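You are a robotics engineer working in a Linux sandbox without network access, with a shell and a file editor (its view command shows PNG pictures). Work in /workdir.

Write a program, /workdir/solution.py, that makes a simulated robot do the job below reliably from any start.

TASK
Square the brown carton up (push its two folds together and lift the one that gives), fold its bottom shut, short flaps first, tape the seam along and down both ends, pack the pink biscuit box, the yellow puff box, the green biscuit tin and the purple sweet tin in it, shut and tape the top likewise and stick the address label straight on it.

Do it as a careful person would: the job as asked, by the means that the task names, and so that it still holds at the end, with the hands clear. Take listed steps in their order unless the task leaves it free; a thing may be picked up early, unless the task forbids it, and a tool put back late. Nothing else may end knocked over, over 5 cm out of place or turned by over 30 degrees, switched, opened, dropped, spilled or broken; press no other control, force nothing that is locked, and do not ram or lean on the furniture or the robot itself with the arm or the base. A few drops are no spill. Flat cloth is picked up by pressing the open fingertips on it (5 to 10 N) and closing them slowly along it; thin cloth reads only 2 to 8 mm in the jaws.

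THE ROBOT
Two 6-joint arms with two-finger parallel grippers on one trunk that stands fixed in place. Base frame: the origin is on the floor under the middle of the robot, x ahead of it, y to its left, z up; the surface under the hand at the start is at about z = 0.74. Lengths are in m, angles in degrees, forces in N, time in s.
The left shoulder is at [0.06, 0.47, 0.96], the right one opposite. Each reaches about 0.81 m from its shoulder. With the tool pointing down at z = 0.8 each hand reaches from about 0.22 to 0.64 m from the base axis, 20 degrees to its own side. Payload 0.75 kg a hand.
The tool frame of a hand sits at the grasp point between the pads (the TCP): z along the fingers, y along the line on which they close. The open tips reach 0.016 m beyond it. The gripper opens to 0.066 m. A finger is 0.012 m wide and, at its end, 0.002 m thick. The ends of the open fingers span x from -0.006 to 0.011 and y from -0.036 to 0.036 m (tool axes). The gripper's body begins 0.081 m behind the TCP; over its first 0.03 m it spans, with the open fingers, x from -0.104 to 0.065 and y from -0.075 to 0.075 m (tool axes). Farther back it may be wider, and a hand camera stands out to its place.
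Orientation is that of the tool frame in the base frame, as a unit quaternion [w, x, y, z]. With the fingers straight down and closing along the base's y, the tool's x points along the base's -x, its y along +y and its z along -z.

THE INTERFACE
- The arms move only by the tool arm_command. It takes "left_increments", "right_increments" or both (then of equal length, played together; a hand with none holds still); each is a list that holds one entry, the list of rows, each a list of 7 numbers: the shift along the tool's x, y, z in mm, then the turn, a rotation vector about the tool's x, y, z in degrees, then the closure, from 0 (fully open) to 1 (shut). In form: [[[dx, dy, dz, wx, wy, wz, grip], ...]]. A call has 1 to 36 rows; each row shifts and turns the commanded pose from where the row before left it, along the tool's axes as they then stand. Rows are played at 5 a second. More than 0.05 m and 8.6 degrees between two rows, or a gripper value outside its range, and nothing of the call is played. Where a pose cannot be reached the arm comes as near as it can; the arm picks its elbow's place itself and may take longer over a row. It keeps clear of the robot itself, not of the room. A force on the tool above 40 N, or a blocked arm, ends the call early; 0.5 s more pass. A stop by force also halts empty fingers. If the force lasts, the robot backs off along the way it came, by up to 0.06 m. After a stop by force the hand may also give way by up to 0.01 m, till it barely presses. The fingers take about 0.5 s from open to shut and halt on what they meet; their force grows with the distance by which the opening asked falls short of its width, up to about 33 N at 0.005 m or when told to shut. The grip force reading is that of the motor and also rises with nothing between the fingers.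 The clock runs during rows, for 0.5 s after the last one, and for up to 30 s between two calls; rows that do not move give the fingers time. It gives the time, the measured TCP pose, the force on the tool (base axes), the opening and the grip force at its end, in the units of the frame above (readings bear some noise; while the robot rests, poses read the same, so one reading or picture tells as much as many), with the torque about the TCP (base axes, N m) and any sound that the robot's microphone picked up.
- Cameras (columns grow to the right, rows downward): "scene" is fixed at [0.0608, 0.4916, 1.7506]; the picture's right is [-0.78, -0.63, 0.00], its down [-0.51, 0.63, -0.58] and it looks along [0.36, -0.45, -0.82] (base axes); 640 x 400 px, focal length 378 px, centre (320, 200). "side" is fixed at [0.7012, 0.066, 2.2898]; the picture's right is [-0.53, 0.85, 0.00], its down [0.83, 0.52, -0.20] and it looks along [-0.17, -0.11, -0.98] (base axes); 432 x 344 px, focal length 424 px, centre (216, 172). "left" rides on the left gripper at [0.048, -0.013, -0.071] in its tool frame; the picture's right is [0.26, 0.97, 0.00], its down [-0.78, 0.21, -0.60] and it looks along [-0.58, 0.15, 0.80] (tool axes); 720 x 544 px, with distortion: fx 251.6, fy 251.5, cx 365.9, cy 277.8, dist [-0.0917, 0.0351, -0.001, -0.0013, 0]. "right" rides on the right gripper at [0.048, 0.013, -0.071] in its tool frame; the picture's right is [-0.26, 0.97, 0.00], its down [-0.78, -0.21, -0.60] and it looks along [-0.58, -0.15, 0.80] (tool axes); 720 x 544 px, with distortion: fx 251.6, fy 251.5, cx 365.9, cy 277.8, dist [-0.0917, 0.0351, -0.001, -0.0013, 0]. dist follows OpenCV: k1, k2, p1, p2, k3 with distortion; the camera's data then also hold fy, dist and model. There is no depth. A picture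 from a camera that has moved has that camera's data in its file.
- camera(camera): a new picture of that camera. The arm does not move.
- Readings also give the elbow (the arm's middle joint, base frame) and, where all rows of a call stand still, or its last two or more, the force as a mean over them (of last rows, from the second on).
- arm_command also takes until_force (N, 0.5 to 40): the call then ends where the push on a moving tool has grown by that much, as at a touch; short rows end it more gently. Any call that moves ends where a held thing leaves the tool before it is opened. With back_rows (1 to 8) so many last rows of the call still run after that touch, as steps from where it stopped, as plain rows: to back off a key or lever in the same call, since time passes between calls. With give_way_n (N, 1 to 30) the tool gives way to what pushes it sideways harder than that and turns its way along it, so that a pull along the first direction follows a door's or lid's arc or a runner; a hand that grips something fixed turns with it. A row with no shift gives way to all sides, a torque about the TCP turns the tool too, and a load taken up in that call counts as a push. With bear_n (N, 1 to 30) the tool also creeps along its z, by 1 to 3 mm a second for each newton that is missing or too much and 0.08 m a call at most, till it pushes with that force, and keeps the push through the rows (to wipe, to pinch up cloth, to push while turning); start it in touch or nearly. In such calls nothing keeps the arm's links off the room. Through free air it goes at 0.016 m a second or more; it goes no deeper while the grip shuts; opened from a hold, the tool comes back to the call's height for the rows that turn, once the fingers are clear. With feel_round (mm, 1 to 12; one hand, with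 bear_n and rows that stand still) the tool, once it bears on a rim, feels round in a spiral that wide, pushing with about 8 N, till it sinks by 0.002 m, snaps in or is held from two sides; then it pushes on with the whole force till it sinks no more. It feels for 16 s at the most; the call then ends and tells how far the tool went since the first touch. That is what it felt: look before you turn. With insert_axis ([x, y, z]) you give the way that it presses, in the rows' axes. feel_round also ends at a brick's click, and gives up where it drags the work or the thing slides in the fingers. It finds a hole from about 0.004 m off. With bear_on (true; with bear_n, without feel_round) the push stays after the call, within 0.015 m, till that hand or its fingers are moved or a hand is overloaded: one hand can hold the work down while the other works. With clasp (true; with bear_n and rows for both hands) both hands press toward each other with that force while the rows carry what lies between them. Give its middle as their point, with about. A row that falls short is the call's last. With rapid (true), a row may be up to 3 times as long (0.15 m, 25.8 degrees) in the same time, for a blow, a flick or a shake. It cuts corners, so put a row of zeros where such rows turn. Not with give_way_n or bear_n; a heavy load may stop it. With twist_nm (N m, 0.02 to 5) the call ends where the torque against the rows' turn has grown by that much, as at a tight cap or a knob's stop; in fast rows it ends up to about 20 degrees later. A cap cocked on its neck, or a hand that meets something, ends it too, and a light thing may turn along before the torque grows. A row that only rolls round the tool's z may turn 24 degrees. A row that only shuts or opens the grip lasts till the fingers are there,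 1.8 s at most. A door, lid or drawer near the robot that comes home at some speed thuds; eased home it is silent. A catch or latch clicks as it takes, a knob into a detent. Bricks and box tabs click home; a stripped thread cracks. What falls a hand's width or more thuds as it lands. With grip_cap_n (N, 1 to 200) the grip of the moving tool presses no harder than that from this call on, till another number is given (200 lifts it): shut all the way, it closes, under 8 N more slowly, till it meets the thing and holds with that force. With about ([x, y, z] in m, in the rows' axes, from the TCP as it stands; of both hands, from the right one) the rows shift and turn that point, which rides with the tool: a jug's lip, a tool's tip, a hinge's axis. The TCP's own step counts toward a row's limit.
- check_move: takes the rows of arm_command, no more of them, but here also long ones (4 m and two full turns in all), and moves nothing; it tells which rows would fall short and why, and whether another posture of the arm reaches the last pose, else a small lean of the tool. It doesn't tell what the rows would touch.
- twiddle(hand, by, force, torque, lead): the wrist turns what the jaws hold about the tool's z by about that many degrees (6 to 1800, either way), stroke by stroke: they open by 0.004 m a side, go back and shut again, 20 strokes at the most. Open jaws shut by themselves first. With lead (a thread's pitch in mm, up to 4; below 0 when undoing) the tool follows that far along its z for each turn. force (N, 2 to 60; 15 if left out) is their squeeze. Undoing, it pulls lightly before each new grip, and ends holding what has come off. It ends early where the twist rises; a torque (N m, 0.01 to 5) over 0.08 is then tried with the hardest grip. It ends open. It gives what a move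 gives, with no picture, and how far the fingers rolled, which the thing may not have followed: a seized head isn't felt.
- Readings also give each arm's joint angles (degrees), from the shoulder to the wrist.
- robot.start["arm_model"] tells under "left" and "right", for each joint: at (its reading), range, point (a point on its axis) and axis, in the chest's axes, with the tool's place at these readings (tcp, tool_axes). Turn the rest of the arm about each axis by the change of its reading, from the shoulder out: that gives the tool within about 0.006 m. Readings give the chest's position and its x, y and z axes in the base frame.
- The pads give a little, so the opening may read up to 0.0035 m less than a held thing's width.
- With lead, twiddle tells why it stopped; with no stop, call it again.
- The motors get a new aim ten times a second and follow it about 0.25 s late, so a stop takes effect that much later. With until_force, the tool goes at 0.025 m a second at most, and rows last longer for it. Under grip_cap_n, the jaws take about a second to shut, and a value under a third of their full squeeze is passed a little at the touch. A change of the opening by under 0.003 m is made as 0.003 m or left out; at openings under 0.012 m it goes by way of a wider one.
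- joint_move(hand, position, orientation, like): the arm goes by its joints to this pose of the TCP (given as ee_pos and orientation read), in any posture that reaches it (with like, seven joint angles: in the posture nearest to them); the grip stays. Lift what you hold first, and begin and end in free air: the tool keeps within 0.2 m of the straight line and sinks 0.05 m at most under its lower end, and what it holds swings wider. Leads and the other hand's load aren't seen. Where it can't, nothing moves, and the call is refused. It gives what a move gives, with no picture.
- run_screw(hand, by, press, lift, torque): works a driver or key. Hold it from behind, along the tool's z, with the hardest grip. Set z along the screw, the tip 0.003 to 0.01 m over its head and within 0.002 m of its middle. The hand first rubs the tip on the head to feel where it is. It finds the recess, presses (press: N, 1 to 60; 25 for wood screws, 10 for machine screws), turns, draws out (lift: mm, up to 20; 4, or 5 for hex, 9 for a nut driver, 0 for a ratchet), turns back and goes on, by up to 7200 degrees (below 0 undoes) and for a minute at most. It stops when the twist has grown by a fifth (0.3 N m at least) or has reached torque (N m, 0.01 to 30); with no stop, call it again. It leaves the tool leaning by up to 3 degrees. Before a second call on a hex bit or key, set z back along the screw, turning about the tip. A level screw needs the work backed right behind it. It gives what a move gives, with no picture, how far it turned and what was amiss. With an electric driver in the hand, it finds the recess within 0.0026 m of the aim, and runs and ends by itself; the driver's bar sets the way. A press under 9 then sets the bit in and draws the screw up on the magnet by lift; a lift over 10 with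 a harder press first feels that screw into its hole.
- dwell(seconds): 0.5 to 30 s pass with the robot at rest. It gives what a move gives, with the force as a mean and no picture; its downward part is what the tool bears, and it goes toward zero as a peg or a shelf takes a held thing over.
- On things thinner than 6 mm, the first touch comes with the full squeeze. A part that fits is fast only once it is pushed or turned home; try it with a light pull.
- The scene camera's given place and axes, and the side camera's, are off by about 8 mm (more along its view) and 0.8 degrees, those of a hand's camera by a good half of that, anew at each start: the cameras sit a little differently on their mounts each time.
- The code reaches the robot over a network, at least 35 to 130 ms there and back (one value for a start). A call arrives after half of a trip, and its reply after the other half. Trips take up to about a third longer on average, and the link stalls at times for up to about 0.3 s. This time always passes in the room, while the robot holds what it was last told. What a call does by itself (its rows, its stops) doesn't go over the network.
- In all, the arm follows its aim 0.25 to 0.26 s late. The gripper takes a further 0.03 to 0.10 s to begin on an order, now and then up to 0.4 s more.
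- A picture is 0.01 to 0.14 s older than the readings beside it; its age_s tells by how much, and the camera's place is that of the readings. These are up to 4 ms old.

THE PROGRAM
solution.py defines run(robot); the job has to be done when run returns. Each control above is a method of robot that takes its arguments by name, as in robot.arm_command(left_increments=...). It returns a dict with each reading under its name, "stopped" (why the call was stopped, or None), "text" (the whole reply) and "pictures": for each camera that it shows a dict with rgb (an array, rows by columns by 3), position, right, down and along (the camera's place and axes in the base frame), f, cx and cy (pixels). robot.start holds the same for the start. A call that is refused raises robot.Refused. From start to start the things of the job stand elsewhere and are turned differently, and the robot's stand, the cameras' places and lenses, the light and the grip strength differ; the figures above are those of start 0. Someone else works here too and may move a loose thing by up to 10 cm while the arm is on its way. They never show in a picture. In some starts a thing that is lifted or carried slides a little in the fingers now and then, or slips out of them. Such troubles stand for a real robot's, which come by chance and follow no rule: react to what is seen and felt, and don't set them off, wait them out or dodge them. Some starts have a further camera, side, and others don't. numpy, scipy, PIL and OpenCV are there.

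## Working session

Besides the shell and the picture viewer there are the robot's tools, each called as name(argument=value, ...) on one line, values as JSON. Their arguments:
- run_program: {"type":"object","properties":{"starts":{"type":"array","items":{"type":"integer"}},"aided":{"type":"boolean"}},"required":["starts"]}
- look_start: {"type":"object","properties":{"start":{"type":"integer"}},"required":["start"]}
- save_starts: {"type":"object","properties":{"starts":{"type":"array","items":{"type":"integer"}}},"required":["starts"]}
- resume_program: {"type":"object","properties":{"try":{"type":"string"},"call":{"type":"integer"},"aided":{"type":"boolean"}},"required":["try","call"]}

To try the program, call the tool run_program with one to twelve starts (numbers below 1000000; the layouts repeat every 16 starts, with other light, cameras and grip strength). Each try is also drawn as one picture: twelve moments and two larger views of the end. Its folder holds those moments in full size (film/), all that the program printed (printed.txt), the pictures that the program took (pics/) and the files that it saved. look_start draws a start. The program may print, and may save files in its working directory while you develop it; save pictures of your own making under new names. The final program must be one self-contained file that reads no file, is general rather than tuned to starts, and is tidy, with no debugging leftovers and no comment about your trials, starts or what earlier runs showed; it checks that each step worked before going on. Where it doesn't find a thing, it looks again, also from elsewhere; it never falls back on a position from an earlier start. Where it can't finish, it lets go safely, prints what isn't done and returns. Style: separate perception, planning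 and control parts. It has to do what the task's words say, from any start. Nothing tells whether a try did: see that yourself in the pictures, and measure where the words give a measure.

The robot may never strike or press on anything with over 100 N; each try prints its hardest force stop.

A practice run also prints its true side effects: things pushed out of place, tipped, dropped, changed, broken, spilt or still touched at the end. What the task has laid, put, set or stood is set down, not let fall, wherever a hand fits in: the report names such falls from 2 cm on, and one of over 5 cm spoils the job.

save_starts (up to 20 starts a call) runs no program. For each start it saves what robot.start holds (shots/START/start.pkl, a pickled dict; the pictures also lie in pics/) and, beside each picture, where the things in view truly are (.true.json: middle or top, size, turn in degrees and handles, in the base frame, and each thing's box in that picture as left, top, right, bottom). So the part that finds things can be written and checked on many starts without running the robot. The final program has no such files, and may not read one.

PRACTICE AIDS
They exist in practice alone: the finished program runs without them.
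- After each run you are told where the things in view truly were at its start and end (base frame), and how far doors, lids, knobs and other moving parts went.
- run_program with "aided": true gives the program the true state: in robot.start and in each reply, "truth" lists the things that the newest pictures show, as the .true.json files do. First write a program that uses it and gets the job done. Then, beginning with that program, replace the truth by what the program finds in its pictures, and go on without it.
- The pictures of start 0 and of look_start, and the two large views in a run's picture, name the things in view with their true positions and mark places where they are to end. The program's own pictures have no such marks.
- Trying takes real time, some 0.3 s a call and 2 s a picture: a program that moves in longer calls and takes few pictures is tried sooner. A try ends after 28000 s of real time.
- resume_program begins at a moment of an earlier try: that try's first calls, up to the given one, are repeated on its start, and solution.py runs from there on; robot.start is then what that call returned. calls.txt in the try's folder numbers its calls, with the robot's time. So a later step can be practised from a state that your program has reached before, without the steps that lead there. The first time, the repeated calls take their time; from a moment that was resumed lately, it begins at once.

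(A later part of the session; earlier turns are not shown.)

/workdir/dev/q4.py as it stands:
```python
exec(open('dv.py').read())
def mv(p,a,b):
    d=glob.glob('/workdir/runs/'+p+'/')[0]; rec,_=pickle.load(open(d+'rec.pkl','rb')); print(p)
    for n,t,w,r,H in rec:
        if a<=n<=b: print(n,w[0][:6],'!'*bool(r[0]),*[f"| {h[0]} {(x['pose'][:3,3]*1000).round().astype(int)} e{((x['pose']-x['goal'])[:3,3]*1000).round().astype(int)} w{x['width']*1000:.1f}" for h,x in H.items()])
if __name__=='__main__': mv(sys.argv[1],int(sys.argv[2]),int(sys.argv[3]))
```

run_program(starts=[210,220,208,209,211,212,213,214,215,216])

```text
start 210: the program ran to its end; ended at 1002 s after 600 calls; force stops 0; side effects: none; picture: runs/123_start210/film.png
truly, at the start (base frame, m): brown carton middle [0.45, 0.045, 0.742], turned -90.0 degrees; pink biscuit box middle [0.372, 0.39, 0.766], turned -90.0 degrees; brown carton inside top [0.407, 0.045, 0.818], turned -90.0 degrees; yellow puff box middle [0.468, 0.39, 0.766], turned -90.0 degrees; green biscuit tin middle [0.372, 0.282, 0.766], turned -90.0 degrees; purple sweet tin middle [0.468, 0.282, 0.766], turned -90.0 degrees; address label middle [0.654, -0.345, 0.815], turned -90.0 degrees; brown carton back bottom flap middle [0.363, -0.105, 0.751], turned to 0.0 degrees (shut 90.0, open 0.0); brown carton front bottom flap middle [0.363, 0.045, 0.742], turned to 0.0 degrees (shut 90.0, open 0.0); brown carton left bottom flap middle [0.367, 0.08, 0.748], turned to 0.0 degrees (shut 90.0, open 0.0); brown carton back wall middle [0.45, -0.105, 0.751], turned to 178.0 degrees (shut 90.0, open 0.0); brown carton right bottom flap middle [0.367, -0.14, 0.744], turned to -0.0 degrees (shut 90.0, open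 0.0); order board middle [0.42, 0.345, 0.744], turned -90.0 degrees; brown carton left wall middle [0.45, 0.08, 0.748], turned to 2.0 degrees (shut 90.0, open 0.0); brown carton right wall middle [0.45, -0.14, 0.744], turned to 2.0 degrees (shut 90.0, open 0.0); brown carton back top flap middle [0.536, -0.105, 0.751], turned to 0.0 degrees (shut 90.0, open 0.0)
truly, at the end (base frame, m): brown carton middle [0.451, 0.018, 0.79], turned -39.0 degrees; pink biscuit box middle [0.429, -0.016, 0.765], turned -38.0 degrees; yellow puff box middle [0.386, -0.07, 0.765], turned -38.0 degrees; green biscuit tin middle [0.432, -0.023, 0.802], turned -38.0 degrees; purple sweet tin middle [0.392, -0.072, 0.802], turned -45.0 degrees; address label middle [0.389, -0.068, 0.84], turned 51.0 degrees; blue tape gun middle [0.46, -0.381, 0.769], turned 6.0 degrees; order board middle [0.42, 0.345, 0.744], turned -90.0 degrees; brown carton right top flap middle [0.463, -0.091, 0.83], turned to 95.6 degrees (shut 90.0, open 0.0); brown carton back top flap middle [0.384, -0.076, 0.838], turned to 90.4 degrees (shut 90.0, open 0.0); brown carton back wall middle [0.36, -0.106, 0.79], turned to 92.5 degrees (shut 90.0, open 0.0); brown carton right wall middle [0.493, -0.114, 0.79], turned to 87.5 degrees (shut 90.0, open 0.0); label feeder middle [0.68, -0.345, 0.777], turned -90.0 degrees; brown carton front top flap middle [0.428, -0.012, 0.838], turned to 90.4 degrees (shut 90.0, open 0.0); brown carton back bottom flap middle [0.384, -0.076, 0.742], turned to 90.0 degrees (shut 90.0, open 0.0); brown carton left top flap middle [0.349, 0.004, 0.831], turned to 94.4 degrees (shut 90.0, open 0.0)
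truly, parts that move: brown carton back bottom flap turns from 90 (shut) to 0 (open) degrees: 0 at the start, -0.7 to 90.5 on the way, 90 at the end; brown carton front bottom flap turns from 90 (shut) to 0 (open) degrees: 0 at the start, -0.9 to 90.5 on the way, 90 at the end; brown carton left bottom flap turns from 90 (shut) to 0 (open) degrees: 0 at the start, -0.2 to 164.6 on the way, 89.7 at the end; brown carton back wall turns from 90 (shut) to 0 (open) degrees: 178 at the start, 45 to 178 on the way, 92.5 at the end; brown carton right bottom flap turns from 90 (shut) to 0 (open) degrees: -0 at the start, -0 to 165.4 on the way, 89.7 at the end; brown carton left wall turns from 90 (shut) to 0 (open) degrees: 2 at the start, 2 to 135 on the way, 87.5 at the end; brown carton right wall turns from 90 (shut) to 0 (open) degrees: 2 at the start, 2 to 135 on the way, 87.5 at the end; brown carton back top flap turns from 90 (shut) to 0 (open) degrees: 0 at the start, -72.3 to 90.5 on the way, 90.4 at the end
Trouble in trying to tape the bottom: stopped in row 23 (right hand): the held thing left the tool; the commanded pose is now the measured one
Trouble in trying to pack the purple sweet tin: stopped in row 5 (left hand): the held thing left the tool; the commanded pose is now the measured one
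The carton is packed, taped and labelled.

start 220: the program ran to its end; ended at 888 s after 548 calls; force stops 0; side effects: none; picture: runs/123_start220/film.png
truly, at the start (base frame, m): brown carton middle [0.423, -0.004, 0.742], turned -90.0 degrees; pink biscuit box middle [0.319, 0.374, 0.766], turned -38.0 degrees; brown carton inside top [0.381, -0.004, 0.818], turned -90.0 degrees; yellow puff box middle [0.378, 0.449, 0.766], turned -38.0 degrees; green biscuit tin middle [0.403, 0.307, 0.766], turned -38.0 degrees; purple sweet tin middle [0.463, 0.382, 0.766], turned -38.0 degrees; address label middle [0.619, -0.403, 0.815], turned -93.0 degrees; brown carton front bottom flap middle [0.336, -0.004, 0.742], turned to 0.0 degrees (shut 90.0, open 0.0); brown carton left bottom flap middle [0.34, 0.031, 0.748], turned to 0.0 degrees (shut 90.0, open 0.0); brown carton back bottom flap middle [0.336, -0.154, 0.751], turned to 0.0 degrees (shut 90.0, open 0.0); brown carton left wall middle [0.423, 0.031, 0.748], turned to 2.0 degrees (shut 90.0, open 0.0); brown carton back wall middle [0.422, -0.154, 0.751], turned to 178.0 degrees (shut 90.0, open 0.0); brown carton front top flap middle [0.509, -0.004, 0.742], turned to 0.0 degrees (shut 90.0, open 0.0); brown carton left top flap middle [0.505, 0.031, 0.748], turned to 0.0 degrees (shut 90.0, open 0.0); brown carton back top flap middle [0.509, -0.154, 0.751], turned to 0.0 degrees (shut 90.0, open 0.0); order board middle [0.384, 0.383, 0.744], turned -38.0 degrees
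truly, at the end (base frame, m): brown carton middle [0.457, 0.021, 0.79], turned -38.0 degrees; pink biscuit box middle [0.433, -0.012, 0.765], turned -38.0 degrees; yellow puff box middle [0.391, -0.067, 0.765], turned -38.0 degrees; green biscuit tin middle [0.437, -0.019, 0.802], turned 10.0 degrees; purple sweet tin middle [0.398, -0.068, 0.802], turned 12.0 degrees; address label middle [0.393, -0.065, 0.84], turned 53.0 degrees; blue tape gun middle [0.405, -0.427, 0.769], turned 8.0 degrees; order board middle [0.384, 0.383, 0.744], turned -38.0 degrees; brown carton right top flap middle [0.469, -0.088, 0.83], turned to 96.0 degrees (shut 90.0, open 0.0); brown carton back top flap middle [0.39, -0.073, 0.838], turned to 90.4 degrees (shut 90.0, open 0.0); brown carton back wall middle [0.367, -0.103, 0.79], turned to 92.5 degrees (shut 90.0, open 0.0); brown carton right wall middle [0.499, -0.11, 0.79], turned to 87.5 degrees (shut 90.0, open 0.0); label feeder middle [0.645, -0.405, 0.777], turned -93.0 degrees; brown carton front top flap middle [0.433, -0.008, 0.838], turned to 90.3 degrees (shut 90.0, open 0.0); brown carton back bottom flap middle [0.39, -0.073, 0.742], turned to 90.0 degrees (shut 90.0, open 0.0); brown carton left top flap middle [0.355, 0.006, 0.83], turned to 96.0 degrees (shut 90.0, open 0.0)
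truly, parts that move: brown carton front bottom flap turns from 90 (shut) to 0 (open) degrees: 0 at the start, 0 to 90.5 on the way, 90 at the end; brown carton left bottom flap turns from 90 (shut) to 0 (open) degrees: 0 at the start, 0 to 165.6 on the way, 89.7 at the end; brown carton back bottom flap turns from 90 (shut) to 0 (open) degrees: 0 at the start, 0 to 90.5 on the way, 90 at the end; brown carton left wall turns from 90 (shut) to 0 (open) degrees: 2 at the start, 2 to 135 on the way, 87.5 at the end; brown carton back wall turns from 90 (shut) to 0 (open) degrees: 178 at the start, 45 to 178 on the way, 92.5 at the end; brown carton front top flap turns from 90 (shut) to 0 (open) degrees: 0 at the start, -70 to 90.5 on the way, 90.3 at the end; brown carton left top flap turns from 90 (shut) to 0 (open) degrees: 0 at the start, 0 to 166.3 on the way, 96 at the end; brown carton back top flap turns from 90 (shut) to 0 (open) degrees: 0 at the start, -71.9 to 90.5 on the way, 90.4 at the end
The carton is packed, taped and labelled.

start 208: the program ran to its end; ended at 928 s after 541 calls; force stops 0; side effects: none; picture: runs/123_start208/film.png
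truly, at the start (base frame, m): brown carton middle [0.378, -0.036, 0.742], turned -94.0 degrees; pink biscuit box middle [0.341, 0.322, 0.766], turned -27.0 degrees; brown carton inside top [0.336, -0.033, 0.818], turned -94.0 degrees; yellow puff box middle [0.384, 0.407, 0.766], turned -27.0 degrees; green biscuit tin middle [0.437, 0.273, 0.766], turned -27.0 degrees; purple sweet tin middle [0.481, 0.358, 0.766], turned -27.0 degrees; address label middle [0.613, -0.431, 0.815], turned -90.0 degrees; order board middle [0.403, 0.344, 0.744], turned -27.0 degrees; brown carton left bottom flap middle [0.299, 0.005, 0.748], turned to 0.0 degrees (shut 90.0, open 0.0); brown carton front bottom flap middle [0.292, -0.029, 0.742], turned to 0.0 degrees (shut 90.0, open 0.0); brown carton left wall middle [0.381, -0.001, 0.748], turned to 2.0 degrees (shut 90.0, open 0.0); brown carton back bottom flap middle [0.281, -0.179, 0.751], turned to 0.0 degrees (shut 90.0, open 0.0); brown carton back wall middle [0.367, -0.186, 0.751], turned to 178.0 degrees (shut 90.0, open 0.0); brown carton left top flap middle [0.463, -0.007, 0.748], turned to 0.0 degrees (shut 90.0, open 0.0); brown carton front top flap middle [0.464, -0.043, 0.742], turned to 0.0 degrees (shut 90.0, open 0.0); brown carton back top flap middle [0.453, -0.192, 0.751], turned to 0.0 degrees (shut 90.0, open 0.0)
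truly, at the end (base frame, m): brown carton middle [0.449, 0.018, 0.79], turned -38.0 degrees; pink biscuit box middle [0.424, -0.015, 0.765], turned -38.0 degrees; brown carton inside top [0.401, -0.043, 0.748], turned -38.0 degrees; yellow puff box middle [0.383, -0.07, 0.765], turned -38.0 degrees; green biscuit tin middle [0.426, -0.023, 0.802], turned 25.0 degrees; purple sweet tin middle [0.388, -0.071, 0.802], turned 25.0 degrees; address label middle [0.381, -0.067, 0.84], turned 53.0 degrees; blue tape gun middle [0.415, -0.423, 0.769], turned 8.0 degrees; order board middle [0.403, 0.344, 0.744], turned -27.0 degrees; brown carton right top flap middle [0.461, -0.092, 0.829], turned to 97.4 degrees (shut 90.0, open 0.0); brown carton back top flap middle [0.382, -0.077, 0.838], turned to 90.5 degrees (shut 90.0, open 0.0); brown carton back wall middle [0.358, -0.107, 0.79], turned to 92.5 degrees (shut 90.0, open 0.0); brown carton right wall middle [0.491, -0.114, 0.79], turned to 87.5 degrees (shut 90.0, open 0.0); label feeder middle [0.639, -0.431, 0.777], turned -90.0 degrees; brown carton front top flap middle [0.425, -0.012, 0.838], turned to 90.4 degrees (shut 90.0, open 0.0); brown carton back bottom flap middle [0.382, -0.077, 0.742], turned to 90.0 degrees (shut 90.0, open 0.0)
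truly, parts that move: brown carton left bottom flap turns from 90 (shut) to 0 (open) degrees: 0 at the start, 0 to 168.2 on the way, 89.7 at the end; brown carton front bottom flap turns from 90 (shut) to 0 (open) degrees: 0 at the start, -0.7 to 90.7 on the way, 90 at the end; brown carton left wall turns from 90 (shut) to 0 (open) degrees: 2 at the start, 2 to 135 on the way, 87.5 at the end; brown carton back bottom flap turns from 90 (shut) to 0 (open) degrees: 0 at the start, -0.4 to 90.7 on the way, 90 at the end; brown carton back wall turns from 90 (shut) to 0 (open) degrees: 178 at the start, 45 to 178 on the way, 92.5 at the end; brown carton left top flap turns from 90 (shut) to 0 (open) degrees: 0 at the start, 0 to 167.6 on the way, 96.1 at the end; brown carton front top flap turns from 90 (shut) to 0 (open) degrees: 0 at the start, -67.1 to 90.5 on the way, 90.4 at the end; brown carton back top flap turns from 90 (shut) to 0 (open) degrees: 0 at the start, -70.9 to 90.5 on the way, 90.5 at the end
The carton is packed, taped and labelled.

start 209: the program ran to its end; ended at 924 s after 547 calls; force stops 0; side effects: none; picture: runs/123_start209/film.png
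truly, at the start (base frame, m): brown carton middle [0.481, 0.003, 0.742], turned -82.0 degrees; pink biscuit box middle [0.494, 0.38, 0.766], turned 162.0 degrees; brown carton inside top [0.439, -0.003, 0.818], turned -82.0 degrees; yellow puff box middle [0.465, 0.289, 0.766], turned 162.0 degrees; green biscuit tin middle [0.391, 0.413, 0.766], turned 162.0 degrees; purple sweet tin middle [0.362, 0.322, 0.766], turned 162.0 degrees; address label middle [0.674, -0.299, 0.815], turned -92.0 degrees; order board middle [0.437, 0.348, 0.744], turned 162.0 degrees; brown carton left bottom flap middle [0.394, 0.026, 0.748], turned to 0.0 degrees (shut 90.0, open 0.0); brown carton front bottom flap middle [0.395, -0.01, 0.742], turned to 0.0 degrees (shut 90.0, open 0.0); brown carton back bottom flap middle [0.417, -0.158, 0.751], turned to 0.0 degrees (shut 90.0, open 0.0); brown carton left wall middle [0.475, 0.038, 0.748], turned to 2.0 degrees (shut 90.0, open 0.0); brown carton right bottom flap middle [0.426, -0.192, 0.744], turned to -0.0 degrees (shut 90.0, open 0.0); brown carton back wall middle [0.502, -0.145, 0.751], turned to 178.0 degrees (shut 90.0, open 0.0); brown carton left top flap middle [0.557, 0.05, 0.748], turned to 0.0 degrees (shut 90.0, open 0.0); brown carton right wall middle [0.507, -0.18, 0.744], turned to 2.0 degrees (shut 90.0, open 0.0)
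truly, at the end (base frame, m): brown carton middle [0.441, 0.021, 0.79], turned -38.0 degrees; pink biscuit box middle [0.417, -0.009, 0.765], turned 141.0 degrees; brown carton inside top [0.394, -0.039, 0.748], turned -38.0 degrees; yellow puff box middle [0.374, -0.065, 0.765], turned 142.0 degrees; green biscuit tin middle [0.42, -0.017, 0.802], turned -146.0 degrees; purple sweet tin middle [0.382, -0.066, 0.802], turned -143.0 degrees; address label middle [0.38, -0.064, 0.84], turned 52.0 degrees; blue tape gun middle [0.461, -0.378, 0.769], turned 8.0 degrees; order board middle [0.437, 0.348, 0.744], turned 162.0 degrees; brown carton right top flap middle [0.454, -0.088, 0.83], turned to 97.0 degrees (shut 90.0, open 0.0); brown carton back top flap middle [0.375, -0.073, 0.838], turned to 90.5 degrees (shut 90.0, open 0.0); brown carton back wall middle [0.351, -0.103, 0.79], turned to 92.5 degrees (shut 90.0, open 0.0); brown carton right wall middle [0.484, -0.11, 0.79], turned to 87.5 degrees (shut 90.0, open 0.0); brown carton front top flap middle [0.418, -0.009, 0.838], turned to 90.4 degrees (shut 90.0, open 0.0); brown carton back bottom flap middle [0.375, -0.073, 0.742], turned to 90.0 degrees (shut 90.0, open 0.0); brown carton left top flap middle [0.339, 0.006, 0.831], turned to 95.4 degrees (shut 90.0, open 0.0)
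truly, parts that move: brown carton left bottom flap turns from 90 (shut) to 0 (open) degrees: 0 at the start, 0 to 170.5 on the way, 89.7 at the end; brown carton front bottom flap turns from 90 (shut) to 0 (open) degrees: 0 at the start, -1.5 to 90.5 on the way, 90 at the end; brown carton back bottom flap turns from 90 (shut) to 0 (open) degrees: 0 at the start, -1 to 90.5 on the way, 90 at the end; brown carton left wall turns from 90 (shut) to 0 (open) degrees: 2 at the start, 2 to 135 on the way, 87.5 at the end; brown carton right bottom flap turns from 90 (shut) to 0 (open) degrees: -0 at the start, -0.8 to 168.8 on the way, 89.7 at the end; brown carton back wall turns from 90 (shut) to 0 (open) degrees: 178 at the start, 45 to 178 on the way, 92.5 at the end; brown carton left top flap turns from 90 (shut) to 0 (open) degrees: 0 at the start, 0 to 165.4 on the way, 95.4 at the end; brown carton right wall turns from 90 (shut) to 0 (open) degrees: 2 at the start, 2 to 135 on the way, 87.5 at the end
The carton is packed, taped and labelled.

start 211: the program ran to its end; ended at 951 s after 601 calls; force stops 0; side effects: none; picture: runs/123_start211/film.png
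truly, at the start (base frame, m): brown carton middle [0.458, 0.082, 0.742], turned -90.0 degrees; pink biscuit box middle [0.492, 0.305, 0.766], turned 55.0 degrees; brown carton inside top [0.416, 0.082, 0.818], turned -90.0 degrees; yellow puff box middle [0.414, 0.36, 0.766], turned 55.0 degrees; green biscuit tin middle [0.555, 0.393, 0.766], turned 55.0 degrees; purple sweet tin middle [0.477, 0.448, 0.766], turned 55.0 degrees; address label middle [0.666, -0.426, 0.815], turned -98.0 degrees; brown carton back bottom flap middle [0.372, -0.068, 0.751], turned to 0.0 degrees (shut 90.0, open 0.0); brown carton front bottom flap middle [0.372, 0.082, 0.742], turned to 0.0 degrees (shut 90.0, open 0.0); brown carton left bottom flap middle [0.376, 0.117, 0.748], turned to 0.0 degrees (shut 90.0, open 0.0); brown carton back wall middle [0.458, -0.068, 0.751], turned to 178.0 degrees (shut 90.0, open 0.0); brown carton left wall middle [0.458, 0.117, 0.748], turned to 2.0 degrees (shut 90.0, open 0.0); brown carton right wall middle [0.458, -0.103, 0.744], turned to 2.0 degrees (shut 90.0, open 0.0); order board middle [0.479, 0.369, 0.744], turned 55.0 degrees; brown carton back top flap middle [0.544, -0.068, 0.751], turned to 0.0 degrees (shut 90.0, open 0.0); brown carton front top flap middle [0.545, 0.082, 0.742], turned to 0.0 degrees (shut 90.0, open 0.0)
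truly, at the end (base frame, m): brown carton middle [0.455, 0.014, 0.79], turned -43.0 degrees; pink biscuit box middle [0.431, -0.018, 0.765], turned 137.0 degrees; yellow puff box middle [0.38, -0.068, 0.765], turned 136.0 degrees; green biscuit tin middle [0.433, -0.023, 0.802], turned 101.0 degrees; purple sweet tin middle [0.388, -0.068, 0.802], turned 102.0 degrees; address label middle [0.667, -0.426, 0.815], turned -98.0 degrees; blue tape gun middle [0.392, -0.483, 0.789], turned 39.0 degrees; order board middle [0.479, 0.369, 0.744], turned 55.0 degrees; brown carton back top flap middle [0.375, -0.08, 0.861], turned to 53.4 degrees (shut 90.0, open 0.0); brown carton right top flap middle [0.458, -0.096, 0.83], turned to 96.9 degrees (shut 90.0, open 0.0); brown carton right wall middle [0.486, -0.121, 0.79], turned to 87.5 degrees (shut 90.0, open 0.0); brown carton back wall middle [0.355, -0.102, 0.79], turned to 92.5 degrees (shut 90.0, open 0.0); brown carton right bottom flap middle [0.458, -0.096, 0.746], turned to 89.8 degrees (shut 90.0, open 0.0); brown carton front top flap middle [0.434, -0.008, 0.861], turned to 53.3 degrees (shut 90.0, open 0.0); brown carton left top flap middle [0.352, 0.007, 0.83], turned to 96.2 degrees (shut 90.0, open 0.0); brown carton back bottom flap middle [0.381, -0.075, 0.742], turned to 90.1 degrees (shut 90.0, open 0.0)
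truly, parts that move: brown carton back bottom flap turns from 90 (shut) to 0 (open) degrees: 0 at the start, -0.4 to 90.5 on the way, 90.1 at the end; brown carton front bottom flap turns from 90 (shut) to 0 (open) degrees: 0 at the start, -0.5 to 90.5 on the way, 90.1 at the end; brown carton left bottom flap turns from 90 (shut) to 0 (open) degrees: 0 at the start, 0 to 163.2 on the way, 89.8 at the end; brown carton back wall turns from 90 (shut) to 0 (open) degrees: 178 at the start, 45 to 178 on the way, 92.5 at the end; brown carton left wall turns from 90 (shut) to 0 (open) degrees: 2 at the start, 2 to 135 on the way, 87.5 at the end; brown carton right wall turns from 90 (shut) to 0 (open) degrees: 2 at the start, 2 to 135 on the way, 87.5 at the end; brown carton back top flap turns from 90 (shut) to 0 (open) degrees: 0 at the start, -72.1 to 90.5 on the way, 53.4 at the end; brown carton front top flap turns from 90 (shut) to 0 (open) degrees: 0 at the start, -70.3 to 90.5 on the way, 53.3 at the end
Trouble in trying to pack the yellow puff box: stopped in row 7 (left hand): the held thing left the tool; the commanded pose is now the measured one
Trouble in trying to tape the top: stopped in row 18 (right hand): the held thing left the tool; the commanded pose is now the measured one
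Trouble in trying to tape the top: the tape gun is not in the fingers
Trouble in trying to tape the top: the tape gun is not seen
Trouble in trying to tape the top: the tape gun is not seen
Not done: tape the top; stick the label on; take the hands away

start 212: the program ran to its end; ended at 880 s after 541 calls; force stops 0; side effects: none; picture: runs/123_start212/film.png
truly, at the start (base frame, m): pink biscuit box middle [0.5, 0.385, 0.766], turned 125.0 degrees; brown carton inside top [0.463, 0.067, 0.818], turned -128.0 degrees; yellow puff box middle [0.422, 0.329, 0.766], turned 125.0 degrees; green biscuit tin middle [0.438, 0.473, 0.766], turned 125.0 degrees; purple sweet tin middle [0.359, 0.417, 0.766], turned 125.0 degrees; address label middle [0.663, -0.33, 0.815], turned -89.0 degrees; order board middle [0.435, 0.394, 0.744], turned 125.0 degrees; brown carton back bottom flap middle [0.337, -0.025, 0.751], turned to 0.0 degrees (shut 90.0, open 0.0); brown carton right bottom flap middle [0.318, -0.055, 0.744], turned to -0.0 degrees (shut 90.0, open 0.0); brown carton back wall middle [0.405, -0.078, 0.751], turned to 178.0 degrees (shut 90.0, open 0.0); brown carton right wall middle [0.383, -0.105, 0.744], turned to 2.0 degrees (shut 90.0, open 0.0); brown carton left bottom flap middle [0.453, 0.119, 0.748], turned to 0.0 degrees (shut 90.0, open 0.0); brown carton front bottom flap middle [0.428, 0.094, 0.742], turned to 0.0 degrees (shut 90.0, open 0.0); brown carton back top flap middle [0.473, -0.13, 0.751], turned to 0.0 degrees (shut 90.0, open 0.0); brown carton right top flap middle [0.448, -0.156, 0.744], turned to -0.0 degrees (shut 90.0, open 0.0); brown carton left wall middle [0.518, 0.069, 0.748], turned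 to 2.0 degrees (shut 90.0, open 0.0)
truly, at the end (base frame, m): brown carton middle [0.456, 0.021, 0.79], turned -40.0 degrees; pink biscuit box middle [0.433, -0.013, 0.765], turned 140.0 degrees; yellow puff box middle [0.385, -0.065, 0.765], turned 140.0 degrees; green biscuit tin middle [0.434, -0.016, 0.802], turned 175.0 degrees; purple sweet tin middle [0.394, -0.062, 0.802], turned 175.0 degrees; address label middle [0.39, -0.061, 0.84], turned 50.0 degrees; blue tape gun middle [0.461, -0.42, 0.769], turned 9.0 degrees; order board middle [0.435, 0.394, 0.744], turned 125.0 degrees; brown carton right top flap middle [0.465, -0.089, 0.829], turned to 98.5 degrees (shut 90.0, open 0.0); brown carton back top flap middle [0.387, -0.072, 0.838], turned to 90.4 degrees (shut 90.0, open 0.0); brown carton back wall middle [0.362, -0.101, 0.79], turned to 92.5 degrees (shut 90.0, open 0.0); brown carton right wall middle [0.495, -0.112, 0.79], turned to 87.5 degrees (shut 90.0, open 0.0); label feeder middle [0.689, -0.329, 0.777], turned -89.0 degrees; brown carton front top flap middle [0.431, -0.009, 0.838], turned to 90.4 degrees (shut 90.0, open 0.0); brown carton back bottom flap middle [0.387, -0.072, 0.742], turned to 90.0 degrees (shut 90.0, open 0.0); brown carton left top flap middle [0.353, 0.008, 0.832], turned to 93.8 degrees (shut 90.0, open 0.0)
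truly, parts that move: brown carton back bottom flap turns from 90 (shut) to 0 (open) degrees: 0 at the start, -0.5 to 90.4 on the way, 90 at the end; brown carton right bottom flap turns from 90 (shut) to 0 (open) degrees: -0 at the start, -0.5 to 167.8 on the way, 89.7 at the end; brown carton back wall turns from 90 (shut) to 0 (open) degrees: 178 at the start, 45 to 178 on the way, 92.5 at the end; brown carton right wall turns from 90 (shut) to 0 (open) degrees: 2 at the start, 2 to 135 on the way, 87.5 at the end; brown carton left bottom flap turns from 90 (shut) to 0 (open) degrees: 0 at the start, -0.1 to 166.6 on the way, 89.7 at the end; brown carton front bottom flap turns from 90 (shut) to 0 (open) degrees: 0 at the start, -0.8 to 90.5 on the way, 90 at the end; brown carton back top flap turns from 90 (shut) to 0 (open) degrees: 0 at the start, -74.4 to 90.5 on the way, 90.4 at the end; brown carton right top flap turns from 90 (shut) to 0 (open) degrees: -0 at the start, -0 to 167.6 on the way, 98.5 at the end
The carton is packed, taped and labelled.

start 213: the program ran to its end; ended at 951 s after 574 calls; force stops 0; side effects: none; picture: runs/123_start213/film.png
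truly, at the start (base frame, m): brown carton middle [0.361, 0.01, 0.742], turned -92.0 degrees; pink biscuit box middle [0.347, 0.359, 0.766], turned -81.0 degrees; brown carton inside top [0.319, 0.011, 0.818], turned -92.0 degrees; yellow puff box middle [0.442, 0.374, 0.766], turned -81.0 degrees; green biscuit tin middle [0.364, 0.252, 0.766], turned -81.0 degrees; purple sweet tin middle [0.459, 0.267, 0.766], turned -81.0 degrees; address label middle [0.57, -0.331, 0.815], turned -89.0 degrees; brown carton left wall middle [0.362, 0.045, 0.748], turned to 2.0 degrees (shut 90.0, open 0.0); brown carton back wall middle [0.355, -0.14, 0.751], turned to 178.0 degrees (shut 90.0, open 0.0); brown carton front bottom flap middle [0.274, 0.013, 0.742], turned to 0.0 degrees (shut 90.0, open 0.0); brown carton left bottom flap middle [0.28, 0.048, 0.748], turned to 0.0 degrees (shut 90.0, open 0.0); brown carton front top flap middle [0.447, 0.007, 0.742], turned to 0.0 degrees (shut 90.0, open 0.0); brown carton left top flap middle [0.444, 0.042, 0.748], turned to 0.0 degrees (shut 90.0, open 0.0); brown carton back bottom flap middle [0.269, -0.137, 0.751], turned to 0.0 degrees (shut 90.0, open 0.0); brown carton back top flap middle [0.441, -0.143, 0.751], turned to 0.0 degrees (shut 90.0, open 0.0); order board middle [0.402, 0.322, 0.744], turned -81.0 degrees
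truly, at the end (base frame, m): brown carton middle [0.447, 0.023, 0.79], turned -38.0 degrees; pink biscuit box middle [0.427, -0.011, 0.765], turned -38.0 degrees; brown carton inside top [0.401, -0.038, 0.748], turned -38.0 degrees; yellow puff box middle [0.382, -0.066, 0.765], turned -38.0 degrees; green biscuit tin middle [0.429, -0.016, 0.802], turned -31.0 degrees; purple sweet tin middle [0.39, -0.065, 0.802], turned -28.0 degrees; address label middle [0.388, -0.061, 0.84], turned 54.0 degrees; blue tape gun middle [0.371, -0.369, 0.769], turned 8.0 degrees; order board middle [0.402, 0.322, 0.744], turned -81.0 degrees; label feeder middle [0.596, -0.331, 0.777], turned -89.0 degrees; brown carton right top flap middle [0.461, -0.086, 0.83], turned to 95.8 degrees (shut 90.0, open 0.0); brown carton back top flap middle [0.382, -0.072, 0.838], turned to 90.4 degrees (shut 90.0, open 0.0); brown carton back wall middle [0.359, -0.103, 0.79], turned to 92.5 degrees (shut 90.0, open 0.0); brown carton right wall middle [0.492, -0.108, 0.79], turned to 87.5 degrees (shut 90.0, open 0.0); brown carton front top flap middle [0.424, -0.008, 0.838], turned to 90.4 degrees (shut 90.0, open 0.0); brown carton back bottom flap middle [0.382, -0.072, 0.742], turned to 90.0 degrees (shut 90.0, open 0.0)
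truly, parts that move: brown carton left wall turns from 90 (shut) to 0 (open) degrees: 2 at the start, 2 to 135 on the way, 87.5 at the end; brown carton back wall turns from 90 (shut) to 0 (open) degrees: 178 at the start, 45 to 178 on the way, 92.5 at the end; brown carton front bottom flap turns from 90 (shut) to 0 (open) degrees: 0 at the start, -0.9 to 90.5 on the way, 90 at the end; brown carton left bottom flap turns from 90 (shut) to 0 (open) degrees: 0 at the start, -0.2 to 167.4 on the way, 89.7 at the end; brown carton front top flap turns from 90 (shut) to 0 (open) degrees: 0 at the start, -65.2 to 90.5 on the way, 90.4 at the end; brown carton left top flap turns from 90 (shut) to 0 (open) degrees: 0 at the start, 0 to 165.3 on the way, 95.6 at the end; brown carton back bottom flap turns from 90 (shut) to 0 (open) degrees: 0 at the start, -0.5 to 90.5 on the way, 90 at the end; brown carton back top flap turns from 90 (shut) to 0 (open) degrees: 0 at the start, -68.7 to 90.5 on the way, 90.4 at the end
The carton is packed, taped and labelled.

start 214: the program ran to its end; ended at 1098 s after 680 calls; force stops 0; side effects: none; picture: runs/123_start214/film.png
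truly, at the start (base frame, m): brown carton middle [0.471, 0.01, 0.742], turned -116.0 degrees; pink biscuit box middle [0.492, 0.281, 0.766], turned 33.0 degrees; brown carton inside top [0.433, 0.028, 0.818], turned -116.0 degrees; yellow puff box middle [0.439, 0.361, 0.766], turned 33.0 degrees; green biscuit tin middle [0.582, 0.34, 0.766], turned 33.0 degrees; purple sweet tin middle [0.53, 0.42, 0.766], turned 33.0 degrees; address label middle [0.673, -0.36, 0.815], turned -92.0 degrees; brown carton back bottom flap middle [0.327, -0.087, 0.751], turned to 0.0 degrees (shut 90.0, open 0.0); brown carton back wall middle [0.404, -0.125, 0.751], turned to 178.0 degrees (shut 90.0, open 0.0); brown carton front bottom flap middle [0.393, 0.048, 0.742], turned to 0.0 degrees (shut 90.0, open 0.0); brown carton left bottom flap middle [0.412, 0.078, 0.748], turned to 0.0 degrees (shut 90.0, open 0.0); brown carton left wall middle [0.486, 0.041, 0.748], turned to 2.0 degrees (shut 90.0, open 0.0); brown carton back top flap middle [0.482, -0.163, 0.751], turned to 0.0 degrees (shut 90.0, open 0.0); brown carton front top flap middle [0.548, -0.029, 0.742], turned to 0.0 degrees (shut 90.0, open 0.0); brown carton left top flap middle [0.56, 0.004, 0.748], turned to 0.0 degrees (shut 90.0, open 0.0); order board middle [0.503, 0.346, 0.744], turned 33.0 degrees
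truly, at the end (base frame, m): brown carton middle [0.458, 0.011, 0.79], turned -40.0 degrees; pink biscuit box middle [0.435, -0.024, 0.765], turned 140.0 degrees; green biscuit tin middle [0.435, -0.027, 0.802], turned 82.0 degrees; purple sweet tin middle [0.396, -0.072, 0.802], turned 83.0 degrees; address label middle [0.388, -0.073, 0.84], turned 50.0 degrees; blue tape gun middle [0.459, -0.38, 0.769], turned 9.0 degrees; order board middle [0.503, 0.346, 0.744], turned 33.0 degrees; brown carton right top flap middle [0.467, -0.098, 0.829], turned to 97.0 degrees (shut 90.0, open 0.0); brown carton back top flap middle [0.389, -0.081, 0.838], turned to 90.5 degrees (shut 90.0, open 0.0); brown carton back wall middle [0.364, -0.111, 0.79], turned to 92.4 degrees (shut 90.0, open 0.0); brown carton right wall middle [0.497, -0.121, 0.79], turned to 87.6 degrees (shut 90.0, open 0.0); brown carton front top flap middle [0.433, -0.018, 0.838], turned to 90.5 degrees (shut 90.0, open 0.0); brown carton back bottom flap middle [0.389, -0.081, 0.742], turned to 90.0 degrees (shut 90.0, open 0.0); label feeder middle [0.699, -0.361, 0.777], turned -92.0 degrees; brown carton left top flap middle [0.355, -0.001, 0.829], turned to 97.5 degrees (shut 90.0, open 0.0); brown carton left wall middle [0.325, 0.022, 0.79], turned to 87.6 degrees (shut 90.0, open 0.0)
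truly, parts that move: brown carton back bottom flap turns from 90 (shut) to 0 (open) degrees: 0 at the start, 0 to 90.6 on the way, 90 at the end; brown carton back wall turns from 90 (shut) to 0 (open) degrees: 178 at the start, 45 to 178 on the way, 92.4 at the end; brown carton front bottom flap turns from 90 (shut) to 0 (open) degrees: 0 at the start, -0.1 to 90.5 on the way, 90 at the end; brown carton left bottom flap turns from 90 (shut) to 0 (open) degrees: 0 at the start, 0 to 170.2 on the way, 89.7 at the end; brown carton left wall turns from 90 (shut) to 0 (open) degrees: 2 at the start, 2 to 135 on the way, 87.6 at the end; brown carton back top flap turns from 90 (shut) to 0 (open) degrees: 0 at the start, -69.6 to 90.5 on the way, 90.5 at the end; brown carton front top flap turns from 90 (shut) to 0 (open) degrees: 0 at the start, -67.3 to 90.5 on the way, 90.5 at the end; brown carton left top flap turns from 90 (shut) to 0 (open) degrees: 0 at the start, 0 to 170.6 on the way, 97.5 at the end
Trouble in trying to tape the bottom: the tape does not cover the seam and both ends
Trouble in trying to tape the top: the tape does not cover the seam and both ends
The carton is packed, taped and labelled.

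start 215: the program ran to its end; ended at 910 s after 539 calls; force stops 0; side effects: none; picture: runs/123_start215/film.png
truly, at the start (base frame, m): brown carton middle [0.311, 0.059, 0.742], turned -63.0 degrees; pink biscuit box middle [0.456, 0.376, 0.766], turned 152.0 degrees; brown carton inside top [0.274, 0.04, 0.818], turned -63.0 degrees; yellow puff box middle [0.412, 0.291, 0.766], turned 152.0 degrees; green biscuit tin middle [0.361, 0.426, 0.766], turned 152.0 degrees; purple sweet tin middle [0.316, 0.341, 0.766], turned 152.0 degrees; address label middle [0.569, -0.416, 0.815], turned -97.0 degrees; brown carton front bottom flap middle [0.235, 0.019, 0.742], turned to 0.0 degrees (shut 90.0, open 0.0); brown carton left bottom flap middle [0.222, 0.052, 0.748], turned to 0.0 degrees (shut 90.0, open 0.0); brown carton left wall middle [0.295, 0.09, 0.748], turned to 2.0 degrees (shut 90.0, open 0.0); brown carton back bottom flap middle [0.304, -0.114, 0.751], turned to 0.0 degrees (shut 90.0, open 0.0); brown carton back wall middle [0.38, -0.074, 0.751], turned to 178.0 degrees (shut 90.0, open 0.0); brown carton front top flap middle [0.388, 0.099, 0.742], turned to 0.0 degrees (shut 90.0, open 0.0); brown carton left top flap middle [0.368, 0.128, 0.748], turned to 0.0 degrees (shut 90.0, open 0.0); brown carton back top flap middle [0.457, -0.034, 0.751], turned to 0.0 degrees (shut 90.0, open 0.0); order board middle [0.394, 0.355, 0.744], turned 152.0 degrees
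truly, at the end (base frame, m): brown carton middle [0.445, 0.018, 0.79], turned -39.0 degrees; pink biscuit box middle [0.422, -0.017, 0.765], turned 142.0 degrees; yellow puff box middle [0.378, -0.07, 0.765], turned 141.0 degrees; green biscuit tin middle [0.423, -0.02, 0.802], turned -156.0 degrees; purple sweet tin middle [0.384, -0.067, 0.802], turned -155.0 degrees; address label middle [0.383, -0.064, 0.84], turned 52.0 degrees; blue tape gun middle [0.359, -0.392, 0.769], turned 8.0 degrees; order board middle [0.394, 0.355, 0.744], turned 152.0 degrees; brown carton right top flap middle [0.456, -0.091, 0.831], turned to 94.9 degrees (shut 90.0, open 0.0); label feeder middle [0.595, -0.419, 0.777], turned -97.0 degrees; brown carton back top flap middle [0.377, -0.076, 0.838], turned to 90.4 degrees (shut 90.0, open 0.0); brown carton back wall middle [0.354, -0.106, 0.79], turned to 92.5 degrees (shut 90.0, open 0.0); brown carton right wall middle [0.486, -0.114, 0.79], turned to 87.5 degrees (shut 90.0, open 0.0); brown carton front top flap middle [0.421, -0.012, 0.838], turned to 90.4 degrees (shut 90.0, open 0.0); brown carton back bottom flap middle [0.377, -0.076, 0.742], turned to 90.0 degrees (shut 90.0, open 0.0); brown carton left top flap middle [0.342, 0.003, 0.831], turned to 94.8 degrees (shut 90.0, open 0.0)
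truly, parts that move: brown carton front bottom flap turns from 90 (shut) to 0 (open) degrees: 0 at the start, -1.5 to 90.5 on the way, 90 at the end; brown carton left bottom flap turns from 90 (shut) to 0 (open) degrees: 0 at the start, 0 to 169.1 on the way, 89.7 at the end; brown carton left wall turns from 90 (shut) to 0 (open) degrees: 2 at the start, 2 to 135 on the way, 87.5 at the end; brown carton back bottom flap turns from 90 (shut) to 0 (open) degrees: 0 at the start, -1.5 to 90.5 on the way, 90 at the end; brown carton back wall turns from 90 (shut) to 0 (open) degrees: 178 at the start, 45 to 178 on the way, 92.5 at the end; brown carton front top flap turns from 90 (shut) to 0 (open) degrees: 0 at the start, -63.5 to 90.4 on the way, 90.4 at the end; brown carton left top flap turns from 90 (shut) to 0 (open) degrees: 0 at the start, 0 to 164.5 on the way, 94.8 at the end; brown carton back top flap turns from 90 (shut) to 0 (open) degrees: 0 at the start, -72.6 to 90.4 on the way, 90.4 at the end
The carton is packed, taped and labelled.

start 216: the program ran to its end; ended at 937 s after 574 calls; force stops 0; side effects: none; picture: runs/123_start216/film.png
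truly, at the start (base frame, m): brown carton middle [0.342, 0.026, 0.742], turned -60.0 degrees; pink biscuit box middle [0.287, 0.351, 0.766], turned 0.0 degrees; brown carton inside top [0.306, 0.005, 0.818], turned -60.0 degrees; yellow puff box middle [0.288, 0.447, 0.766], turned 0.0 degrees; green biscuit tin middle [0.395, 0.351, 0.766], turned 0.0 degrees; purple sweet tin middle [0.396, 0.447, 0.766], turned 0.0 degrees; address label middle [0.558, -0.341, 0.815], turned -89.0 degrees; order board middle [0.333, 0.399, 0.744], turned 0.0 degrees; brown carton left bottom flap middle [0.253, 0.015, 0.748], turned to 0.0 degrees (shut 90.0, open 0.0); brown carton front bottom flap middle [0.267, -0.017, 0.742], turned to 0.0 degrees (shut 90.0, open 0.0); brown carton left wall middle [0.324, 0.056, 0.748], turned to 2.0 degrees (shut 90.0, open 0.0); brown carton back bottom flap middle [0.342, -0.147, 0.751], turned to 0.0 degrees (shut 90.0, open 0.0); brown carton left top flap middle [0.396, 0.098, 0.748], turned to 0.0 degrees (shut 90.0, open 0.0); brown carton back wall middle [0.417, -0.104, 0.751], turned to 178.0 degrees (shut 90.0, open 0.0); brown carton front top flap middle [0.417, 0.069, 0.742], turned to 0.0 degrees (shut 90.0, open 0.0); brown carton back top flap middle [0.492, -0.06, 0.751], turned to 0.0 degrees (shut 90.0, open 0.0)
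truly, at the end (base frame, m): brown carton middle [0.445, 0.018, 0.79], turned -41.0 degrees; pink biscuit box middle [0.42, -0.013, 0.765], turned -43.0 degrees; yellow puff box middle [0.373, -0.065, 0.765], turned -41.0 degrees; green biscuit tin middle [0.424, -0.019, 0.802], turned 49.0 degrees; purple sweet tin middle [0.383, -0.066, 0.802], turned 49.0 degrees; address label middle [0.382, -0.064, 0.84], turned 50.0 degrees; blue tape gun middle [0.36, -0.377, 0.769], turned 7.0 degrees; order board middle [0.333, 0.399, 0.744], turned 0.0 degrees; label feeder middle [0.585, -0.341, 0.777], turned -89.0 degrees; brown carton right top flap middle [0.451, -0.092, 0.828], turned to 99.5 degrees (shut 90.0, open 0.0); brown carton back top flap middle [0.373, -0.073, 0.838], turned to 90.5 degrees (shut 90.0, open 0.0); brown carton back wall middle [0.348, -0.102, 0.79], turned to 92.5 degrees (shut 90.0, open 0.0); brown carton right wall middle [0.481, -0.116, 0.79], turned to 87.5 degrees (shut 90.0, open 0.0); brown carton front top flap middle [0.419, -0.011, 0.838], turned to 90.5 degrees (shut 90.0, open 0.0); brown carton left top flap middle [0.342, 0.008, 0.828], turned to 98.8 degrees (shut 90.0, open 0.0); brown carton back bottom flap middle [0.373, -0.073, 0.742], turned to 90.0 degrees (shut 90.0, open 0.0)
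truly, parts that move: brown carton left bottom flap turns from 90 (shut) to 0 (open) degrees: 0 at the start, 0 to 162.5 on the way, 89.7 at the end; brown carton front bottom flap turns from 90 (shut) to 0 (open) degrees: 0 at the start, 0 to 90.4 on the way, 90 at the end; brown carton left wall turns from 90 (shut) to 0 (open) degrees: 2 at the start, 2 to 135 on the way, 87.5 at the end; brown carton back bottom flap turns from 90 (shut) to 0 (open) degrees: 0 at the start, 0 to 90.5 on the way, 90 at the end; brown carton left top flap turns from 90 (shut) to 0 (open) degrees: 0 at the start, 0 to 167.4 on the way, 98.8 at the end; brown carton back wall turns from 90 (shut) to 0 (open) degrees: 178 at the start, 45 to 178 on the way, 92.5 at the end; brown carton front top flap turns from 90 (shut) to 0 (open) degrees: 0 at the start, -64.4 to 90.5 on the way, 90.5 at the end; brown carton back top flap turns from 90 (shut) to 0 (open) degrees: 0 at the start, -70.5 to 90.6 on the way, 90.5 at the end
Trouble in trying to find the other things: not seen: pink biscuit box
The carton is packed, taped and labelled.
```

```bash
cd /workdir/dev; ./sm
```

```text
123_start208/ == 18 take the hands away | end 541 928.4  pops 1 drags 1 raises 1 snaps 2 
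123_start209/ == 18 take the hands away | end 547 923.5  pops 1 drags 1 raises 1 snaps 2 
123_start210/ == 18 take the hands away | end 600 1001.7 pops 1 drags 0 raises 1 snaps 2 
 TROUBLE 229 stopped in row 23 (right hand): the held thing left the tool
 TROUBLE 431 stopped in row 5 (left hand): the held thing left the tool
123_start211/ == 16 tape the top | end 601 951.2  pops 1 drags 1 raises 1 snaps 1 
 TROUBLE 359 stopped in row 7 (left hand): the held thing left the tool
 TROUBLE 470 stopped in row 18 (right hand): the held thing left the tool
 TROUBLE 500 the tape gun is not in the fingers [('lead_gun', 1749)]
 TROUBLE 559 the tape gun is not seen [('tidy_gun', 1728), ('see_thing', 1460)]
 TROUBLE 592 the tape gun is not seen [('tidy_gun', 1728), ('see_thing', 1460)]
123_start212/ == 18 take the hands away | end 541 880.3  pops 1 drags 1 raises 1 snaps 2 
123_start213/ == 18 take the hands away | end 574 951.3  pops 1 drags 1 raises 2 snaps 4 
123_start214/ == 18 take the hands away | end 680 1097.7 pops 1 drags 1 raises 1 snaps 5 
 TROUBLE 308 the tape does not cover the seam and both ends [('tape_seam', 1679)]
 TROUBLE 540 the tape does not cover the seam and both ends [('tape_seam', 1679)]
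123_start215/ == 18 take the hands away | end 539 909.8  pops 1 drags 1 raises 1 snaps 2 
123_start216/ == 18 take the hands away | end 574 937.4  pops 1 drags 1 raises 1 snaps 2 
 TROUBLE 122 not seen: pink biscuit box [('survey', 1443)]
123_start220/ == 18 take the hands away | end 548 888.2  pops 1 drags 1 raises 1 snaps 2 
```

```bash
cd /workdir/dev; W=170 ./lg 123_start211 | sed -n '/== 16/,$p' | head -60; python3 q4.py 123_start211 466 472; python3 q4.py 123_start211 494 504
```

```text
== 16 tape the top
 > tape_seam call 449 t=720
 > tidy_gun call 449 t=720
 carton [452, 453] ('upright', [0.406, -0.037], [50, -2, 47, 47, 95, 95]) (307, 3, 100) 0.3s | 
 carton [459] ('upright', [0.406, -0.037], [50, -2, 90, 90, 95, 95]) (141, 0, 50) 0.1s | 
 > take_gun call 459 t=728
 thing 462 tape gun (([ 0.465, -0.402, 0.769]), 11, [0, 1]) 
 thing 466 tape gun (([ 0.461, -0.402, 0.769]), 10, [0, 1]) 
 ! 470 754.4 stopped in row 18 (right hand): the held thing left the tool
 TROUBLE 470 stopped in row 18 (right hand): the held thing left the tool
 470 l p [ 0.369 -0.005 0.859] err [0. 0. 0.] F [-2.4, 3.3, 4.6] w 0.0655
 470 r p [ 0.518 -0.397 0.93 ] err [0. 0. 0.] F [-0.7, -0.3, -0.1] w 0.0
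 > let_go call 470 t=754
 > park call 478 t=764
== 16 tape the top
 > tape_seam call 481 t=771
 > tidy_gun call 481 t=771
 thing 484 tape gun None 
 thing 487 tape gun None 
 thing 490 tape gun None 
 thing 493 tape gun (([ 0.382, -0.367, 0.769]), -70, [0, -1]) 
 thing 496 tape gun (([ 0.456, -0.119, 0.79 ]), -131, [-1, 0]) 
 > lead_gun call 496 t=790
 TROUBLE 500 the tape gun is not in the fingers [('lead_gun', 1749), ('require', 1375)]
 500 l p [0.394 0.351 1.008] err [-0.5 2.9 -0. ] F [1.9, -0.8, -0.5] w 0.0658
 500 r p [ 0.445 -0.131 0.856] err [ 2.9 7.6 20.8] F [2.1, 2.8, 25.6] w 0.0
 > let_go call 500 t=798
 > park call 508 t=808
== 16 tape the top
 > tape_seam call 509 t=810
 > tidy_gun call 509 t=810
 thing 512 tape gun (([ 0.384, -0.366, 0.769]), -72, [0, -1]) 
 > lead_gun call 512 t=812
 thing 522 tape gun None 
 thing 525 tape gun None 
 thing 528 tape gun (([ 0.427, -0.352, 0.769]), 8, [0, -1]) 
 > lead_gun call 528 t=843
 thing 538 tape gun None 
 thing 541 tape gun None 
 thing 544 tape gun None 
 thing 547 tape gun None 
 thing 550 tape gun None 
 thing 553 tape gun None 
 thing 556 tape gun None 
 thing 559 tape gun None 
 TROUBLE 559 the tape gun is not seen [('tidy_gun', 1728), ('see_thing', 1460)]
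 559 l p [0.395 0.35 1.009] err [0.9 1.5 1.4] F [-0.6, -1.5, 0.6] w 0.0658
 559 r p [ 0.487 -0.413 1.007] err [ 1.5 0.2 -1.1] F [0.4, 0.2, 1.4] w 0.0658
 > let_go call 559 t=896
 > park call 567 t=906
== 16 tape the top
 > tape_seam call 568 t=908
 > tidy_gun call 568 t=908
 thing 571 tape gun None 
 thing 574 tape gun None 
 thing 577 tape gun None 
 thing 580 tape gun None 
 thing 583 tape gun None 
 thing 586 tape gun None 
 thing 589 tape gun None 
123_start211
467 take_g  | r [ 429 -426  771] e[1 1 1] w50.0
468 take_g  | r [ 428 -426  769] e[ 1  1 -1] w22.7
469 take_g  | r [ 385 -405  789] e[-1 -1 -3] w21.7
470 take_g ! | r [ 518 -397  930] e[0 0 0] w0.0
471 let_go  | l [369  -5 860] e[ 1 -1  1] w65.8
472 let_go  | l [369  -4 885] e[ 0  1 -4] w65.8
123_start211
494 look  | r [ 375 -381  945] e[ 2 -1  1] w66.1
495 look  | r [ 374 -381  945] e[ 1 -1  0] w66.1
497 lead_g  | r [ 438 -136  933] e[-3  3 -2] w66.1
498 lead_g  | r [ 442 -136  886] e[0 3 1] w66.1
499 lead_g  | r [ 445 -134  855] e[ 3  5 20] w66.1
500 lead_g  | r [ 445 -131  856] e[ 3  8 21] w0.0
501 let_go  | l [ 393  351 1008] e[-1  3  0] w65.8
502 let_go  | l [ 395  350 1036] e[ 1  2 -2] w65.8
503 let_go  | l [ 396  350 1086] e[ 2  1 -2] w65.8
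504 let_go  | l [ 394  349 1147] e[ 0  1 -1] w65.8
```

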